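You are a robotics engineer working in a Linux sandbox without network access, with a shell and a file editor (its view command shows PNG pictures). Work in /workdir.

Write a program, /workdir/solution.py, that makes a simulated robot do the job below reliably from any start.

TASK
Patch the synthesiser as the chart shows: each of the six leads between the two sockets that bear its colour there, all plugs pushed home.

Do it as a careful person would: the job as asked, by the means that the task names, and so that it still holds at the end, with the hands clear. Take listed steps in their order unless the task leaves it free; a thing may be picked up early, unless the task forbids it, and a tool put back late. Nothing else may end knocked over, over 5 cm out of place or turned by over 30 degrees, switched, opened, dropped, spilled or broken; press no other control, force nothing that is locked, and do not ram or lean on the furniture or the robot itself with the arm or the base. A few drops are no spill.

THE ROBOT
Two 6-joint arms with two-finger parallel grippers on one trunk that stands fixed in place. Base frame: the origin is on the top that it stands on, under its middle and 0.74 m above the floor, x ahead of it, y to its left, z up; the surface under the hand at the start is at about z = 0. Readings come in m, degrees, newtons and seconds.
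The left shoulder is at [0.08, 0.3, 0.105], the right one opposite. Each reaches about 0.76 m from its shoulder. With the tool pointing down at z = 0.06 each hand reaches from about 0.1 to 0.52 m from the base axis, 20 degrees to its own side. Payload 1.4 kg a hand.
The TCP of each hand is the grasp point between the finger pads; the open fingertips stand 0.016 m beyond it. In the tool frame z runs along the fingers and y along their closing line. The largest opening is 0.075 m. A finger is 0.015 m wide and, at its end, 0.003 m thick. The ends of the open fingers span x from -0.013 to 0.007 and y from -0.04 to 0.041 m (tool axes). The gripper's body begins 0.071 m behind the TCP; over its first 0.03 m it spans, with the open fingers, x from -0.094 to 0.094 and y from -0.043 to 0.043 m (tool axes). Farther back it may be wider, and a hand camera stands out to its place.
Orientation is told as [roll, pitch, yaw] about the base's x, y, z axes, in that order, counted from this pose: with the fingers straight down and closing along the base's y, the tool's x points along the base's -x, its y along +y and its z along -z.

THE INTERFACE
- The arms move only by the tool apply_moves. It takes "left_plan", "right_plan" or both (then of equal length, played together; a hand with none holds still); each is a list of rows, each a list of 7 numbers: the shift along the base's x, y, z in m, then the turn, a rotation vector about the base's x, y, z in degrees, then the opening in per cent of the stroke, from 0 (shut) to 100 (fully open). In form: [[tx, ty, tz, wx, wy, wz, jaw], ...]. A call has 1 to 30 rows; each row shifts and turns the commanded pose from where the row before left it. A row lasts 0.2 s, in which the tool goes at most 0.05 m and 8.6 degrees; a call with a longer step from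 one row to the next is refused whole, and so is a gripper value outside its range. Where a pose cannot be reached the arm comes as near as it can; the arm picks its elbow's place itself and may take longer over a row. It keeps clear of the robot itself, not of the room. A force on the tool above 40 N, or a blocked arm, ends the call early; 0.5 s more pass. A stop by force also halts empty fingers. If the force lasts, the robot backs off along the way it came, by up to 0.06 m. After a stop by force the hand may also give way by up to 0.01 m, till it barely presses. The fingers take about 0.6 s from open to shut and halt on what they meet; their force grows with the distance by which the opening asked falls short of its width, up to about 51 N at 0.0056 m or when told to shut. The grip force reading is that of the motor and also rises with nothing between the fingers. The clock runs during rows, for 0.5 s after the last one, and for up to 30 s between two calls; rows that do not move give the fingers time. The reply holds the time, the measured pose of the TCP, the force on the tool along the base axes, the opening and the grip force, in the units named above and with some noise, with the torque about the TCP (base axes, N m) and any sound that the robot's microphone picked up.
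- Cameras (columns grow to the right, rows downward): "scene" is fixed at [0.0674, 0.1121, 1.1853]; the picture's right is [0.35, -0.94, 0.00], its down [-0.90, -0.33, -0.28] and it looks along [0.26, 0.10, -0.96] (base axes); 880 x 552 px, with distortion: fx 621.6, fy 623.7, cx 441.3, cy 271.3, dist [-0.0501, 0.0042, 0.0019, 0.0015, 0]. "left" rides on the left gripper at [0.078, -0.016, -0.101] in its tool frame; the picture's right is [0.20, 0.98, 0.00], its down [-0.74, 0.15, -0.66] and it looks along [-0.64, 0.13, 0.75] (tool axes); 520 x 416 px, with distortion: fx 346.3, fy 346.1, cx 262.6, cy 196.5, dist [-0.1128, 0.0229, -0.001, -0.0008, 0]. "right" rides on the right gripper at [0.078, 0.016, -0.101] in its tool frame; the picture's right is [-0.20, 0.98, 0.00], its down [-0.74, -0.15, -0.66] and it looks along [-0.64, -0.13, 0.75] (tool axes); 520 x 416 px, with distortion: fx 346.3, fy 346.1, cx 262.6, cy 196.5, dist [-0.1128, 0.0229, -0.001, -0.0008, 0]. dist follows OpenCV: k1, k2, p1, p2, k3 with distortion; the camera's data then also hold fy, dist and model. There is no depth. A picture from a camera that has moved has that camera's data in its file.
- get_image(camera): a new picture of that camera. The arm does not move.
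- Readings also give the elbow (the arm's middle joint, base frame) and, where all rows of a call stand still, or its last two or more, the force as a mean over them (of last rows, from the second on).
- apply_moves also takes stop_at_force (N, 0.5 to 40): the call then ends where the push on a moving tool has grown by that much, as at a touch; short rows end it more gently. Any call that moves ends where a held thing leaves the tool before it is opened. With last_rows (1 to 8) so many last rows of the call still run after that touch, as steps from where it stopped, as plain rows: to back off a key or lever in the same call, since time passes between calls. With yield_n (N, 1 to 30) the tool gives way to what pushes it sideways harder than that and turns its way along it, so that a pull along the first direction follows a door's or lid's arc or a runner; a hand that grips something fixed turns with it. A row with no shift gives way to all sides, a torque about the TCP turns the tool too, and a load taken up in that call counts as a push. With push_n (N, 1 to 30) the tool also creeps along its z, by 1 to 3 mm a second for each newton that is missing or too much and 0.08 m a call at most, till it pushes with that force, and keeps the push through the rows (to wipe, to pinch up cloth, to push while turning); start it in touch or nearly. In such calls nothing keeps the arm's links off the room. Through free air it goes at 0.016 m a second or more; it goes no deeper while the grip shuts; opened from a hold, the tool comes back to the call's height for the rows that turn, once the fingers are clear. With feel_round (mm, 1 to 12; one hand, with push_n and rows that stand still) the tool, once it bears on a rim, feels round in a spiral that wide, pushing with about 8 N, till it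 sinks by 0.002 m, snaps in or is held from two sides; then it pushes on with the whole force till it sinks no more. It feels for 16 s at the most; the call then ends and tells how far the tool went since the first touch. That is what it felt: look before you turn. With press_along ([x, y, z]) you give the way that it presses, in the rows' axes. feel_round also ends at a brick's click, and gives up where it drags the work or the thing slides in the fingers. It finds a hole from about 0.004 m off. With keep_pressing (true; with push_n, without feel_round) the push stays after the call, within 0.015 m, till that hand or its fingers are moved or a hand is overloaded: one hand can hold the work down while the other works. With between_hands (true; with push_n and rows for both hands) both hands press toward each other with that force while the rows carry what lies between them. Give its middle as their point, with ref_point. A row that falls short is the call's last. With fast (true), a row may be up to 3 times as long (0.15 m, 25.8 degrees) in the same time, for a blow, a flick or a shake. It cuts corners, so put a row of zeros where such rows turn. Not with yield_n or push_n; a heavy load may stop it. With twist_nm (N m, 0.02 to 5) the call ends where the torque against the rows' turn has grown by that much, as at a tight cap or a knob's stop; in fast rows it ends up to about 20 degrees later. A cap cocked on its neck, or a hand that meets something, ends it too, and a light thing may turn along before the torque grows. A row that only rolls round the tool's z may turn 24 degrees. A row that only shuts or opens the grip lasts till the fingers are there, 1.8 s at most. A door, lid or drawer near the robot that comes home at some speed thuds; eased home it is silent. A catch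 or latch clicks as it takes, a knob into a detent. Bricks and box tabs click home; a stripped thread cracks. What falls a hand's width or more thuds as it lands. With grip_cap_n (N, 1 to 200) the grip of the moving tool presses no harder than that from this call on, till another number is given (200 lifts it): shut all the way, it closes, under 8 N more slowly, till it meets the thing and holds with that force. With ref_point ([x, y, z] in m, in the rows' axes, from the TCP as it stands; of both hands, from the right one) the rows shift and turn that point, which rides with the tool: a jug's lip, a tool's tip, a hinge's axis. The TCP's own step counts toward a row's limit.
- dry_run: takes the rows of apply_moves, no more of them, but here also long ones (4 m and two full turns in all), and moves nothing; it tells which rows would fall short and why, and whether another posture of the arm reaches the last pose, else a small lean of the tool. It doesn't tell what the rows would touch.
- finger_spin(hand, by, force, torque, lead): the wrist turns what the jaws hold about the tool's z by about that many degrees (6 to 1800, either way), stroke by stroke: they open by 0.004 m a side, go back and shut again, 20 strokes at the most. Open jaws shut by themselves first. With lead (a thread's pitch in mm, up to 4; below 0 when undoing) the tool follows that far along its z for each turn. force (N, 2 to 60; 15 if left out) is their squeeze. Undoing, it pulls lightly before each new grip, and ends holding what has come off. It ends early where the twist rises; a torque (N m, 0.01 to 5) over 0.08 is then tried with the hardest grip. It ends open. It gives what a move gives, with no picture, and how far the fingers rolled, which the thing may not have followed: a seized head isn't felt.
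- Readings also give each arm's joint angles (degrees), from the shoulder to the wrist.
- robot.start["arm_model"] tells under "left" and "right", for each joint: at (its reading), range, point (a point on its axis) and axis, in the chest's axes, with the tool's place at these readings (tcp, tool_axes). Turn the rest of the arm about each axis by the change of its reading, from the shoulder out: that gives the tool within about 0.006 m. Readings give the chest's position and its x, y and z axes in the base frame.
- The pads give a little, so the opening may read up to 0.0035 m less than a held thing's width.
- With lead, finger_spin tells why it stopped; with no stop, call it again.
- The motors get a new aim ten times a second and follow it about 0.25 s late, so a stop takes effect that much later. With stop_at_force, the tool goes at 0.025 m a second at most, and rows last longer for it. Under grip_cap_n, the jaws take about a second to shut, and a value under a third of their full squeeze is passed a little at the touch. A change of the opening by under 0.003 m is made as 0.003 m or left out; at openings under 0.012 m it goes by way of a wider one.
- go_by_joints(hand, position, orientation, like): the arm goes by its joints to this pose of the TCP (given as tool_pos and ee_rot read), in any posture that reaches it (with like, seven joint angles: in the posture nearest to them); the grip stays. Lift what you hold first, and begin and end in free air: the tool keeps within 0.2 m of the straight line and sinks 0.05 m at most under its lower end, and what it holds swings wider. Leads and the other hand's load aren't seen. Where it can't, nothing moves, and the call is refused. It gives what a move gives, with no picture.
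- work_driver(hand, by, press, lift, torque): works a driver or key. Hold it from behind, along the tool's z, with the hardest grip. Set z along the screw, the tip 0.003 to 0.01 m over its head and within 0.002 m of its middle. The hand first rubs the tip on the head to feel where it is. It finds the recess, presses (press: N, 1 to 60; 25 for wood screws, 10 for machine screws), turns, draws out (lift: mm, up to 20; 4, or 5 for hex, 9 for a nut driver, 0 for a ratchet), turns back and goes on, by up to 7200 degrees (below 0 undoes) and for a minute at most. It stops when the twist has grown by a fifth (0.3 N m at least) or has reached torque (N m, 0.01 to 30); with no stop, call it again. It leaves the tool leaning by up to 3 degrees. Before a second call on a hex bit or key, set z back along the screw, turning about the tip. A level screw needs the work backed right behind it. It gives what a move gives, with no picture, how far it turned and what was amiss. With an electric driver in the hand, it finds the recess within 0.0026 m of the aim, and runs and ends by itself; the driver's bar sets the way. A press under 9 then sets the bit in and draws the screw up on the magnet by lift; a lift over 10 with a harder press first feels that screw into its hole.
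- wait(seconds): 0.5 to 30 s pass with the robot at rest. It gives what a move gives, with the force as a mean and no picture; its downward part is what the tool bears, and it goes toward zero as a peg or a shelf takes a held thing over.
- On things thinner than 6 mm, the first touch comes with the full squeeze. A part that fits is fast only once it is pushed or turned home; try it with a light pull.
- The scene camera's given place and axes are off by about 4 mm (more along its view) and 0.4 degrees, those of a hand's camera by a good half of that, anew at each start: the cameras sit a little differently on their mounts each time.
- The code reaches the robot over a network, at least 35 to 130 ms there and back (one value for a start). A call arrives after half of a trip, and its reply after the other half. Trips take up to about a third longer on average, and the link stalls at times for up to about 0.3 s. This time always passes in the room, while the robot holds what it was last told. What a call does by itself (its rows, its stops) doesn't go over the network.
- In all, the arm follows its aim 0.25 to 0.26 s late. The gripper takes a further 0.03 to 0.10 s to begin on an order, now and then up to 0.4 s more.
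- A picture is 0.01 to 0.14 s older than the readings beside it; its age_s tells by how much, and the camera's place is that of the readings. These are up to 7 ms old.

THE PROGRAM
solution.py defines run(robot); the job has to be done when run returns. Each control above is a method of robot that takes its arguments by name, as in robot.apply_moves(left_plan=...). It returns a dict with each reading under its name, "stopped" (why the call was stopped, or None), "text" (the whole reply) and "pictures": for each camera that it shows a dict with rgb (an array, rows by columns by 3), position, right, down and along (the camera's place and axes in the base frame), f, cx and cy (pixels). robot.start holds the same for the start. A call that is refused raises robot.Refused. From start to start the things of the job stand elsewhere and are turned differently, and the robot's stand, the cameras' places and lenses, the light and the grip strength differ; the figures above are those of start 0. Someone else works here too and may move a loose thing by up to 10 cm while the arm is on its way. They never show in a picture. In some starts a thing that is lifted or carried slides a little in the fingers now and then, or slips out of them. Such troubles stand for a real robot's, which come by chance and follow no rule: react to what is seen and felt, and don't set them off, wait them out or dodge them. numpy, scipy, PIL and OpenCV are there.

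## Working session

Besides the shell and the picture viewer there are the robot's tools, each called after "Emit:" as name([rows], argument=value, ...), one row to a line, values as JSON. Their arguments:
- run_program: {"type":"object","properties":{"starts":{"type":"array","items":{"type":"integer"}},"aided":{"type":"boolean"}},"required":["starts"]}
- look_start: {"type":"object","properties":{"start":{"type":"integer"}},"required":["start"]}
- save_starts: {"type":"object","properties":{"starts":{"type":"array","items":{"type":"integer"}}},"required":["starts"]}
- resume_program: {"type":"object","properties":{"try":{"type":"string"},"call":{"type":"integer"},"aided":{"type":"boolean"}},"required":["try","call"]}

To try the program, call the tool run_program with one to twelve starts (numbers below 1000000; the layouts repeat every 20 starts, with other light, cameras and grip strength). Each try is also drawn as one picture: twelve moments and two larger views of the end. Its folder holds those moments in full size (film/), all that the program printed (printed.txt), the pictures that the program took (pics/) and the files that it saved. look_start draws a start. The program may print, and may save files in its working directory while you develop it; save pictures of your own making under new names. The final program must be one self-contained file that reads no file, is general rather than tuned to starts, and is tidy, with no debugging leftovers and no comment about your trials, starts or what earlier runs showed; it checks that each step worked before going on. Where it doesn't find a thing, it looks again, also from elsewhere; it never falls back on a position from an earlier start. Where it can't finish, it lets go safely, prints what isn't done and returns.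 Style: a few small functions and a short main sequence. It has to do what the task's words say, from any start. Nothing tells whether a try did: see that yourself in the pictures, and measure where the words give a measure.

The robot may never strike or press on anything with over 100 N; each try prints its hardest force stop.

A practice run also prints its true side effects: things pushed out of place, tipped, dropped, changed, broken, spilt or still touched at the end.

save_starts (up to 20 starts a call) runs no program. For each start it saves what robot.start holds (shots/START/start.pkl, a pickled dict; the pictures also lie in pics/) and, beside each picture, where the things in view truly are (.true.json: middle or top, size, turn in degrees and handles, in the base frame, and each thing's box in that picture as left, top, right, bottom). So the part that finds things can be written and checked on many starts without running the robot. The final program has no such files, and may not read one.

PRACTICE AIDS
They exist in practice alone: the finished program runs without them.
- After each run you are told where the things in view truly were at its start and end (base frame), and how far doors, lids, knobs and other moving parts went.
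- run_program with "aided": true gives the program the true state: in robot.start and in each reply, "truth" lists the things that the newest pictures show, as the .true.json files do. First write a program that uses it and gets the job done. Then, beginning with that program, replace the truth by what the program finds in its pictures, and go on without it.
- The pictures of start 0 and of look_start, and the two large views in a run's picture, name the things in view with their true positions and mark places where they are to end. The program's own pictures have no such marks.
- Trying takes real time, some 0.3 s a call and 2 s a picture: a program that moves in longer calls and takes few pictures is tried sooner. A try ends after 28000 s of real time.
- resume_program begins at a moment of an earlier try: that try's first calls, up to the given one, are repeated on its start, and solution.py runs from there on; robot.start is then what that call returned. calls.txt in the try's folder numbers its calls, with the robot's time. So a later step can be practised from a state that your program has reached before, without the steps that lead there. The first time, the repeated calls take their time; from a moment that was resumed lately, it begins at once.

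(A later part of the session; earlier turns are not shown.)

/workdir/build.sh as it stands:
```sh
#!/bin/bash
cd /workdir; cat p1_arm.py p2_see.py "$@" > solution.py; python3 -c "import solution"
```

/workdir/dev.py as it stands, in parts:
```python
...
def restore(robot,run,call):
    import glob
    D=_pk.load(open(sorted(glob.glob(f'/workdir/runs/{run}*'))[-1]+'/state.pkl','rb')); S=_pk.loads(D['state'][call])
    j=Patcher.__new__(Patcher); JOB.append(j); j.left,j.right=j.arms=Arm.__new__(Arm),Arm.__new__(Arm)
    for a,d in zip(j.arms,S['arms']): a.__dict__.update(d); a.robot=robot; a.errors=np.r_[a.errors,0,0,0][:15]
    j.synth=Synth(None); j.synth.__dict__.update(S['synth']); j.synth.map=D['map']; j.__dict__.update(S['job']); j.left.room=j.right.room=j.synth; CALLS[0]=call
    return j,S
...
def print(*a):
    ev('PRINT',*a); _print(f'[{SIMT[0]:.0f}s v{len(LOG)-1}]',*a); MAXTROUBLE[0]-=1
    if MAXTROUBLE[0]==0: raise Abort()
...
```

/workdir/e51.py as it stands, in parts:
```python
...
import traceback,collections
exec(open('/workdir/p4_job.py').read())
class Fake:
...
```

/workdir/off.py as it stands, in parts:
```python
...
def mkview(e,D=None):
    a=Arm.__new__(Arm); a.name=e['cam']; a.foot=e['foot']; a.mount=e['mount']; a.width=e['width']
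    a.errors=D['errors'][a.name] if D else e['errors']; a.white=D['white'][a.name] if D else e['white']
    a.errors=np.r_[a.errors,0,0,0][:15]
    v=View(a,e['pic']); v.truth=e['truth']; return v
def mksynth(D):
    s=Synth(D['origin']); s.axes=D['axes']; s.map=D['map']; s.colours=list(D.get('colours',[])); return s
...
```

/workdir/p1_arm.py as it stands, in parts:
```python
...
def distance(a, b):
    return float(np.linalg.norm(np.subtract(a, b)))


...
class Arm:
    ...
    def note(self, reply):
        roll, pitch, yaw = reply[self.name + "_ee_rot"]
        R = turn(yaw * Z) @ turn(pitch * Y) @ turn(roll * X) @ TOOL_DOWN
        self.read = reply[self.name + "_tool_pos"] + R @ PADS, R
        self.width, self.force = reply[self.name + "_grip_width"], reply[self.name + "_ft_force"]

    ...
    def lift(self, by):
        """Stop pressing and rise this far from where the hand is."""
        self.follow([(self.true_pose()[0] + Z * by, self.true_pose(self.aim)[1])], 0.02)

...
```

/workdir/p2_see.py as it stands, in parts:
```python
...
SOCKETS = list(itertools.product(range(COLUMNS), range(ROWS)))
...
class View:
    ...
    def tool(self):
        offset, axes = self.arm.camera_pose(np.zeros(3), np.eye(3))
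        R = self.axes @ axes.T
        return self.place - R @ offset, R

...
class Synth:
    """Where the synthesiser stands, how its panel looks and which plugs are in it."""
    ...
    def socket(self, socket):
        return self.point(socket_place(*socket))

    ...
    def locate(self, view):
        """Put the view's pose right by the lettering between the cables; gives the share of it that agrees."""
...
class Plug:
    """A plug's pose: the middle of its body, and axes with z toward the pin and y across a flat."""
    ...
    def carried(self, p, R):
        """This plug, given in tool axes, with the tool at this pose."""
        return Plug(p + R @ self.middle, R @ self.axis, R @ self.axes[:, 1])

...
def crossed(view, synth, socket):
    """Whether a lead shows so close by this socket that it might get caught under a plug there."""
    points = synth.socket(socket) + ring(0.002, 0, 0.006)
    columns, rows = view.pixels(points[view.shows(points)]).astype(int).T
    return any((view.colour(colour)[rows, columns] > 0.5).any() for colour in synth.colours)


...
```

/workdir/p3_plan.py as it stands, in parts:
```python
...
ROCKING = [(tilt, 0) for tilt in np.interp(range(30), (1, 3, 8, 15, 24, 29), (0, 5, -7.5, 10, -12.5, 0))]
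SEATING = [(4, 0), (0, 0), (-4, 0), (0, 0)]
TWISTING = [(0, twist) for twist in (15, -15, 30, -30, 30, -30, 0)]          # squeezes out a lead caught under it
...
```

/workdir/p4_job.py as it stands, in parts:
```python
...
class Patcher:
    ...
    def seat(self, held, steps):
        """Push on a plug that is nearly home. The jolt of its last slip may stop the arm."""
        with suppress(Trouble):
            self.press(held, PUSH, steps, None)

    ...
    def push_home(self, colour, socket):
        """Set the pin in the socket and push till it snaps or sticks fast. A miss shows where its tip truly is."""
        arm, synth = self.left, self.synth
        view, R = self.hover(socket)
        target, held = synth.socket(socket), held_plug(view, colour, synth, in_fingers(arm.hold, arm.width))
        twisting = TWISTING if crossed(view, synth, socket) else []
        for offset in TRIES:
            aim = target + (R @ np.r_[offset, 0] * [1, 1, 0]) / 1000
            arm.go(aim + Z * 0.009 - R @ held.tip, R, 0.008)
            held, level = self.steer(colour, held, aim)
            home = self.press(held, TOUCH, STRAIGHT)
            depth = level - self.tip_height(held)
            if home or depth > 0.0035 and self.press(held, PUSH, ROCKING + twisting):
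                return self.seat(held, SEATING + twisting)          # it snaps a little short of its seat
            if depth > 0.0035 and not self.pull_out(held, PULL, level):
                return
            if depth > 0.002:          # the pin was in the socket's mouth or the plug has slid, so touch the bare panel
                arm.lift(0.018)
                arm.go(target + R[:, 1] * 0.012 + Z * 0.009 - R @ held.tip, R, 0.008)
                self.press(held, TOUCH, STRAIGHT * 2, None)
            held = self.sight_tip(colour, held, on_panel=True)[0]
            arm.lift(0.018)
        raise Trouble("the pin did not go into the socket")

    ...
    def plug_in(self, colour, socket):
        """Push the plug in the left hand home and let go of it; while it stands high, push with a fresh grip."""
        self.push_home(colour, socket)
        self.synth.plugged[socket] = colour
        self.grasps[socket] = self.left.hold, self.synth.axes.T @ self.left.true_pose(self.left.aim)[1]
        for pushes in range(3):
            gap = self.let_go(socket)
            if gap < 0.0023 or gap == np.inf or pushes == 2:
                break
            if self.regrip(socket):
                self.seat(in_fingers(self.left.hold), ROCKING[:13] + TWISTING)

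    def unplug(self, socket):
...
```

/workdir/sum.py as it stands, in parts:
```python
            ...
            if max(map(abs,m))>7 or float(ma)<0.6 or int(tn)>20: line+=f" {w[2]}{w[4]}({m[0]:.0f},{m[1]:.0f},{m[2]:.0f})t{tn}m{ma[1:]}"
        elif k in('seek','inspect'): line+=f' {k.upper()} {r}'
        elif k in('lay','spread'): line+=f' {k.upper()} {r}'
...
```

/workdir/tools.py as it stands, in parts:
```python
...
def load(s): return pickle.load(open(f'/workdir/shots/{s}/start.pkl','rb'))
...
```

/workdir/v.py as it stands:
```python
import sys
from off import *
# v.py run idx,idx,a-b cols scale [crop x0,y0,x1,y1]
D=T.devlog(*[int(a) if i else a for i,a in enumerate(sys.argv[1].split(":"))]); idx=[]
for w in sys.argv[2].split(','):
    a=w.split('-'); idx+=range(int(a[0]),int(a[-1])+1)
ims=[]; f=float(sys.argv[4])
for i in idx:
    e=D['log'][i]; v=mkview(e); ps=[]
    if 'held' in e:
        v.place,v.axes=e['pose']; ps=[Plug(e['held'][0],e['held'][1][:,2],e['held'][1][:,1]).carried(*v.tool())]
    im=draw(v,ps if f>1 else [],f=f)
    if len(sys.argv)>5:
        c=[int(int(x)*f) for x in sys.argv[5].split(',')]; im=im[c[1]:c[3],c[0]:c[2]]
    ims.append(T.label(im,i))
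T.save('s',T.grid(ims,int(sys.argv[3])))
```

```bash
cd /workdir && python3 - <<'E'
s=open('p4_job.py').read()
s=s.replace("""                return self.seat(held, SEATING + twisting)          # it snaps a little short of its seat
""","""                self.seat(held, SEATING + twisting)          # it snaps a little short of its seat
                return
""")
open('p4_job.py','w').write(s)
s=open('sum.py').read()
s=s.replace("elif k in('seek','inspect')","elif k in('seek','inspect','crossed','in_place')")
open('sum.py','w').write(s)
E
cat > e68.py <<'E'
import sys,glob,pickle
from off import *
n=0
for d in sorted(glob.glob('runs/05[25]_*')):
    D=pickle.load(open(d+'/log.pkl','rb'))
    if D['map'] is None: continue
    s=mksynth(D); L=D['log']
    for i,e in enumerate(L):
        if not e['tag'].startswith('hover') or 'held' not in e: continue
        e['pic']['rgb']=cv2.imdecode(e['pic']['rgb'],1); v=mkview(e); q=s.locate(v); n+=1
        p=Plug(e['held'][0],e['held'][1][:,2],e['held'][1][:,1]).carried(*v.tool())
        so=min(SOCKETS,key=lambda so:distance(s.socket(so)[:2],p.tip[:2]))
        if crossed(v,s,so) or q<0.45: print(d[5:],i,so,crossed(v,s,so),round(q,2))
print(n)
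E
python3 e68.py; cat > x14.py <<'E'
def _exp(robot):
    job,S=restore(robot,'055_start201',697)
    for a in job.arms: a.note(robot.start)
    colour,so=S['colour'],S['socket']
    _ip=Synth.in_place; n=[0]
    def ip(s,v):
        n[0]+=1; r=_ip(s,v); return r and n[0] not in(1,2)
    Synth.in_place=ip
    job.plug_in(colour,so)
_run=_exp
E
./build.sh p3_plan.py p4_job.py dev.py x14.py
```

```text
052_start19 172 (4, 2) True 0.71
052_start19 187 (5, 1) True 0.5
052_start19 201 (3, 1) True 0.52
052_start19 214 (3, 1) True 0.44
052_start8 107 (1, 1) True 0.7
052_start8 124 (2, 2) True 0.69
055_start201 177 (5, 1) True 0.58
055_start201 192 (3, 1) True 0.67
055_start201 222 (5, 1) True 0.52
055_start213 232 (3, 1) True 0.69
055_start216 162 (4, 0) True 0.76
238
```

Emit:
resume_program(try="055_start201", call=697, aided=true)

```text
start 201: the program ran to its end; ended at 1620 s after 79 calls; force stops 3, the hardest at 40 N; side effects: none; picture: runs/059_start201/film.png
truly, at the start (base frame, m): red lead middle [0.455, -0.26, 0.003]; red plug middle [0.347, -0.247, 0.006], turned 92.0 degrees; red plug middle [0.349, -0.282, 0.006], turned 92.0 degrees; yellow lead middle [0.304, 0.45, 0.012]; yellow plug middle [0.197, 0.469, 0.015], turned 89.0 degrees; yellow plug middle [0.196, 0.434, 0.015], turned 89.0 degrees; blue lead middle [0.556, -0.326, 0.003]; blue plug middle [0.449, -0.307, 0.006], turned 89.0 degrees; blue plug middle [0.449, -0.342, 0.006], turned 89.0 degrees; green lead middle [0.303, 0.38, 0.012]; green plug middle [0.196, 0.399, 0.015], turned 89.0 degrees; green plug middle [0.195, 0.364, 0.015], turned 89.0 degrees; purple lead middle [0.498, -0.416, 0.003]; purple plug middle [0.39, -0.399, 0.006], turned 91.0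 degrees; purple plug middle [0.391, -0.434, 0.006], turned 91.0 degrees; orange lead middle [0.295, -0.08, 0.012]
truly, at the end (base frame, m): red lead middle [0.408, 0.233, 0.091]; red plug middle [0.344, 0.207, 0.072], turned 78.0 degrees; red plug middle [0.344, 0.253, 0.072], turned 160.0 degrees; yellow lead middle [0.39, 0.193, 0.1]; yellow plug middle [0.308, 0.254, 0.072], turned 75.0 degrees; yellow plug middle [0.342, 0.115, 0.072], turned 150.0 degrees; blue lead middle [0.336, 0.134, 0.085]; blue plug middle [0.342, 0.069, 0.072], turned 120.0 degrees; blue plug middle [0.308, 0.208, 0.072], turned -24.0 degrees; green lead middle [0.293, 0.122, 0.093]; green plug middle [0.271, 0.162, 0.073], turned 54.0 degrees; green plug middle [0.306, 0.07, 0.072], turned -24.0 degrees; purple lead middle [0.346, -0.04, 0.047]; purple plug middle [0.304, 0.024, 0.075], turned 145.0 degrees; purple plug middle [0.257, -0.154, 0.015], turned 150.0 degrees; orange lead middle [0.317, 0.05, 0.086]
plugged 11 views 10 calls 776 real 271
```

```bash
cd /workdir && cut -c1-200 runs/059_start201/ev.txt; python3 v.py 059_start201 0-2 3 1
```

```text
1521/27 c701 v1 seek True [306.2 139.9  61. ]
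1527/40 c703 v2 held_plug T2/z112 purple [ 0.9  0.3 -0.1] tip(5, 1)[-2.8 12.9 29.5] sw14
1527/40 c703 v2 crossed (5, 1)
1530/46 c705 v3 held_plug T2/z95 purple [ 1.   0.5 -0.1] tip(5, 1)[-0.4  4.6 12. ] sw14
1531/51 c707 v4 held_plug T2/z88 purple [ 1.   0.4 -0.1] tip(5, 1)[-1.7  0.1  5.4] sw15
1533/56 c709 v5 held_plug T2/z85 purple [ 1.1  0.4 -0.1] tip(5, 1)[-2.1  0.5  2. ] sw15
1534/59 c711 v6 held_plug T1/z85 purple [ 1.   0.4 -0.1] tip(5, 1)[-2.1  0.5  2.1] sw15
1538/68 c713 v6 rock 14 3.6: -4.0/7 False
1561/128 c731 v6   ! None ['heard: snap']
1561/128 c731 v6 rock 19 -4.0: -6.4/12 -6.9/15 -7.5/13 -9.6/12 -9.7/20 -10.1/18 -10.3/19 -10.0/20 -9.9/19 -10.2/18 -10.7/18 -10.9/16 -10.9/16 -10.8/16 -10.9/15 -10.7/14 -10.9/18 -12.0/18 True
1564/136 c733 v6   ! stopped in row 3 (left hand): the force on the tool passed its limit at 40 N (the readings are from after the stop); the commanded pose is now the measured one ['stopped in row 3 
1568/144 c737 v7 gap_under (5, 1) 5.0 T3
1568/144 c737 v7 let_go 5.0
1573/152 c740 v7 grip left w0.0109
1591/204 c753 v7   ! stopped in row 3 (left hand): the force on the tool passed its limit at 40 N (the readings are from after the stop); the commanded pose is now the measured one ['stopped in row 3 
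1595/212 c757 v8 gap_under (5, 1) 5.0 T3
1595/212 c757 v8 let_go 5.0
1600/220 c760 v8 grip left w0.0112
1617/265 c772 v8   ! stopped in row 3 (left hand): the force on the tool passed its limit at 40 N (the readings are from after the stop); the commanded pose is now the measured one ['stopped in row 3 
1620/271 c776 v9 gap_under (5, 1) 4.5 T3
1620/271 c776 v9 let_go 4.5
1620/271 c776 v9 plug_in ===== purple (5, 1)
```

```bash
cd /workdir && grep -h -B2 -A2 "passed its limit" runs/055_start21[02]/ev.txt | cut -c1-220; python3 - <<'E'
s=open('p4_job.py').read()
s=s.replace("ROCKING + twisting","twisting + ROCKING").replace("SEATING + twisting","twisting or SEATING").replace("ROCKING[:13] + TWISTING","TWISTING + SEATING")
open('p4_job.py','w').write(s)
E
cat > x14.py <<'E'
def _exp(robot):
    job,S=restore(robot,'055_start201',697)
    for a in job.arms: a.note(robot.start)
    colour,so=S['colour'],S['socket']
    job.plug_in(colour,so)
    for k in range(2):
        job.redo.add(so); job.unplug(so); job.left.lift(0.03)
        so=[(3,1),(2,1)][k]
        if k: globals()['crossed']=lambda *a:True
        job.plug_in(colour,so)
_run=_exp
E
./build.sh p3_plan.py p4_job.py dev.py x14.py
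```

```text
844/2199 c394 v103 held_plug T1/z91 blue [1.5 1.1 0.1] tip(1, 1)[-1.5 -0.3  6.2] sw0
848/2214 c395 v103 rock 14 6.0: -6.6/7 False
853/2235 c398 v103   ! stopped in row 3 (left hand): the force on the tool passed its limit at 40 N (the readings are from after the stop); the commanded pose is now the measured one ['heard: snap', 'stopped in row 3 (le
853/2235 c398 v103 rock 19 -6.6: -8.9/17 -8.9/18 -12.4/-0 True
859/2264 c402 v103 rock 19 -12.4: -13.0/15 -12.9/20 -12.4/19 -12.7/19 False
--
1581/4214 c739 v186 held_plug T1/z85 purple [ 2.3 -0.3  0.9] tip(5, 1)[-0.5  1.3  1.3] sw15
1584/4230 c741 v186 rock 14 3.1: -4.6/8 False
1590/4262 c745 v186   ! stopped in row 4 (left hand): the force on the tool passed its limit at 40 N (the readings are from after the stop); the commanded pose is now the measured one ['heard: snap', 'stopped in row 4 (l
1590/4262 c745 v186 rock 19 -4.6: -6.7/13 -6.7/14 -7.0/13 -9.8/-1 True
1597/4295 c749 v186 rock 19 -9.8: -10.7/10 -11.1/17 -11.3/17 -11.5/15 False
```

Emit:
resume_program(try="055_start201", call=697, aided=true)

```text
start 201: the program ran to its end; ended at 1708 s after 113 calls; force stops 0; side effects: none; picture: runs/060_start201/film.png
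truly, at the start (base frame, m): red lead middle [0.455, -0.26, 0.003]; red plug middle [0.347, -0.247, 0.006], turned 92.0 degrees; red plug middle [0.349, -0.282, 0.006], turned 92.0 degrees; yellow lead middle [0.304, 0.45, 0.012]; yellow plug middle [0.197, 0.469, 0.015], turned 89.0 degrees; yellow plug middle [0.196, 0.434, 0.015], turned 89.0 degrees; blue lead middle [0.556, -0.326, 0.003]; blue plug middle [0.449, -0.307, 0.006], turned 89.0 degrees; blue plug middle [0.449, -0.342, 0.006], turned 89.0 degrees; green lead middle [0.303, 0.38, 0.012]; green plug middle [0.196, 0.399, 0.015], turned 89.0 degrees; green plug middle [0.195, 0.364, 0.015], turned 89.0 degrees; purple lead middle [0.498, -0.416, 0.003]; purple plug middle [0.39, -0.399, 0.006], turned 91.0 degrees; purple plug middle [0.391, -0.434, 0.006], turned 91.0 degrees; orange lead middle [0.295, -0.08, 0.012]
truly, at the end (base frame, m): red lead middle [0.409, 0.233, 0.091]; red plug middle [0.344, 0.207, 0.072], turned 79.0 degrees; red plug middle [0.345, 0.253, 0.072], turned 159.0 degrees; yellow lead middle [0.391, 0.192, 0.1]; yellow plug middle [0.309, 0.253, 0.072], turned 74.0 degrees; yellow plug middle [0.343, 0.115, 0.072], turned 150.0 degrees; blue lead middle [0.338, 0.134, 0.085]; blue plug middle [0.342, 0.069, 0.072], turned 119.0 degrees; blue plug middle [0.308, 0.208, 0.072], turned -24.0 degrees; green lead middle [0.296, 0.118, 0.086]; green plug middle [0.271, 0.162, 0.072], turned 57.0 degrees; green plug middle [0.306, 0.069, 0.072], turned -24.0 degrees; purple lead middle [0.342, 0.038, 0.071]; purple plug middle [0.308, 0.161, 0.072], turned 136.0 degrees; purple plug middle [0.28, -0.111, 0.018], turned 147.0 degrees; orange lead middle [0.316, 0.05, 0.086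]
plugged 11 views 22 calls 810 real 487
```

```bash
cd /workdir && grep -v held_plug runs/060_start201/ev.txt | cut -c1-200
```

```text
1519/17 c699 v0 crossed (5, 1)
1529/46 c709 v4 rock 14 4.3: 3.1/10 False
1541/75 c721 v9 rock 14 3.5: -6.7/5 False
1555/113 c726 v9   ! None ['heard: snap']
1555/113 c726 v9 rock 19 -6.7: -9.5/10 -10.2/14 -11.5/13 -12.5/18 -15.3/16 True
1575/164 c733 v9 rock 19 -15.3: -14.7/9 -14.9/16 -15.2/14 -15.2/17 -15.4/18 -15.3/20 -15.4/17 False
1579/173 c737 v10 gap_under (5, 1) 1.0 T0
1579/173 c737 v10 let_go 1.0
1579/173 c737 v10 plug_in ===== purple (5, 1)
1587/180 c741 v10 grip left w0.0112
1601/213 c752 v10   ! None ['heard: pop']
1601/213 c752 v10 rock -14 -11.3: -10.0/-9 -8.2/-9 -7.9/-10 -7.4/-11 -7.3/-8 -6.9/-6 -7.3/-4 -7.1/-8 -7.0/-6 -7.4/-10 5.4/-2 True
1601/213 c752 v10 unplug (5, 1)
1605/223 c755 v11 crossed (3, 1)
1616/252 c765 v15 rock 14 2.9: -5.8/8 False
1621/265 c767 v15   ! None ['heard: snap']
1621/265 c767 v15 rock 19 -5.8: -9.0/15 -11.7/14 True
1641/316 c774 v15 rock 19 -11.7: -11.8/16 -11.4/16 -12.7/15 -13.2/19 -13.3/19 -13.5/18 -13.4/20 False
1645/326 c778 v16 gap_under (3, 1) 1.0 T0
1645/326 c778 v16 let_go 1.0
1645/326 c778 v16 plug_in ===== purple (3, 1)
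1652/333 c782 v16 grip left w0.0109
1656/342 c784 v16   ! None ['heard: pop']
1656/342 c784 v16 rock -14 -9.3: -4.4/-9 10.2/-1 True
1656/342 c784 v16 unplug (3, 1)
1669/380 c794 v20 rock 14 4.1: -4.1/7 False
1684/419 c799 v20   ! None ['heard: snap']
1684/419 c799 v20 rock 19 -4.1: -6.9/14 -8.9/17 -9.6/20 -9.8/20 -10.2/19 True
1703/476 c806 v20 rock 19 -10.2: -10.0/16 -10.1/19 -10.5/17 -12.1/18 -12.8/18 -13.0/18 -14.0/20 False
1708/487 c810 v21 gap_under (2, 1) 1.5 T0
1708/487 c810 v21 let_go 1.5
1708/487 c810 v21 plug_in ===== purple (2, 1)
```

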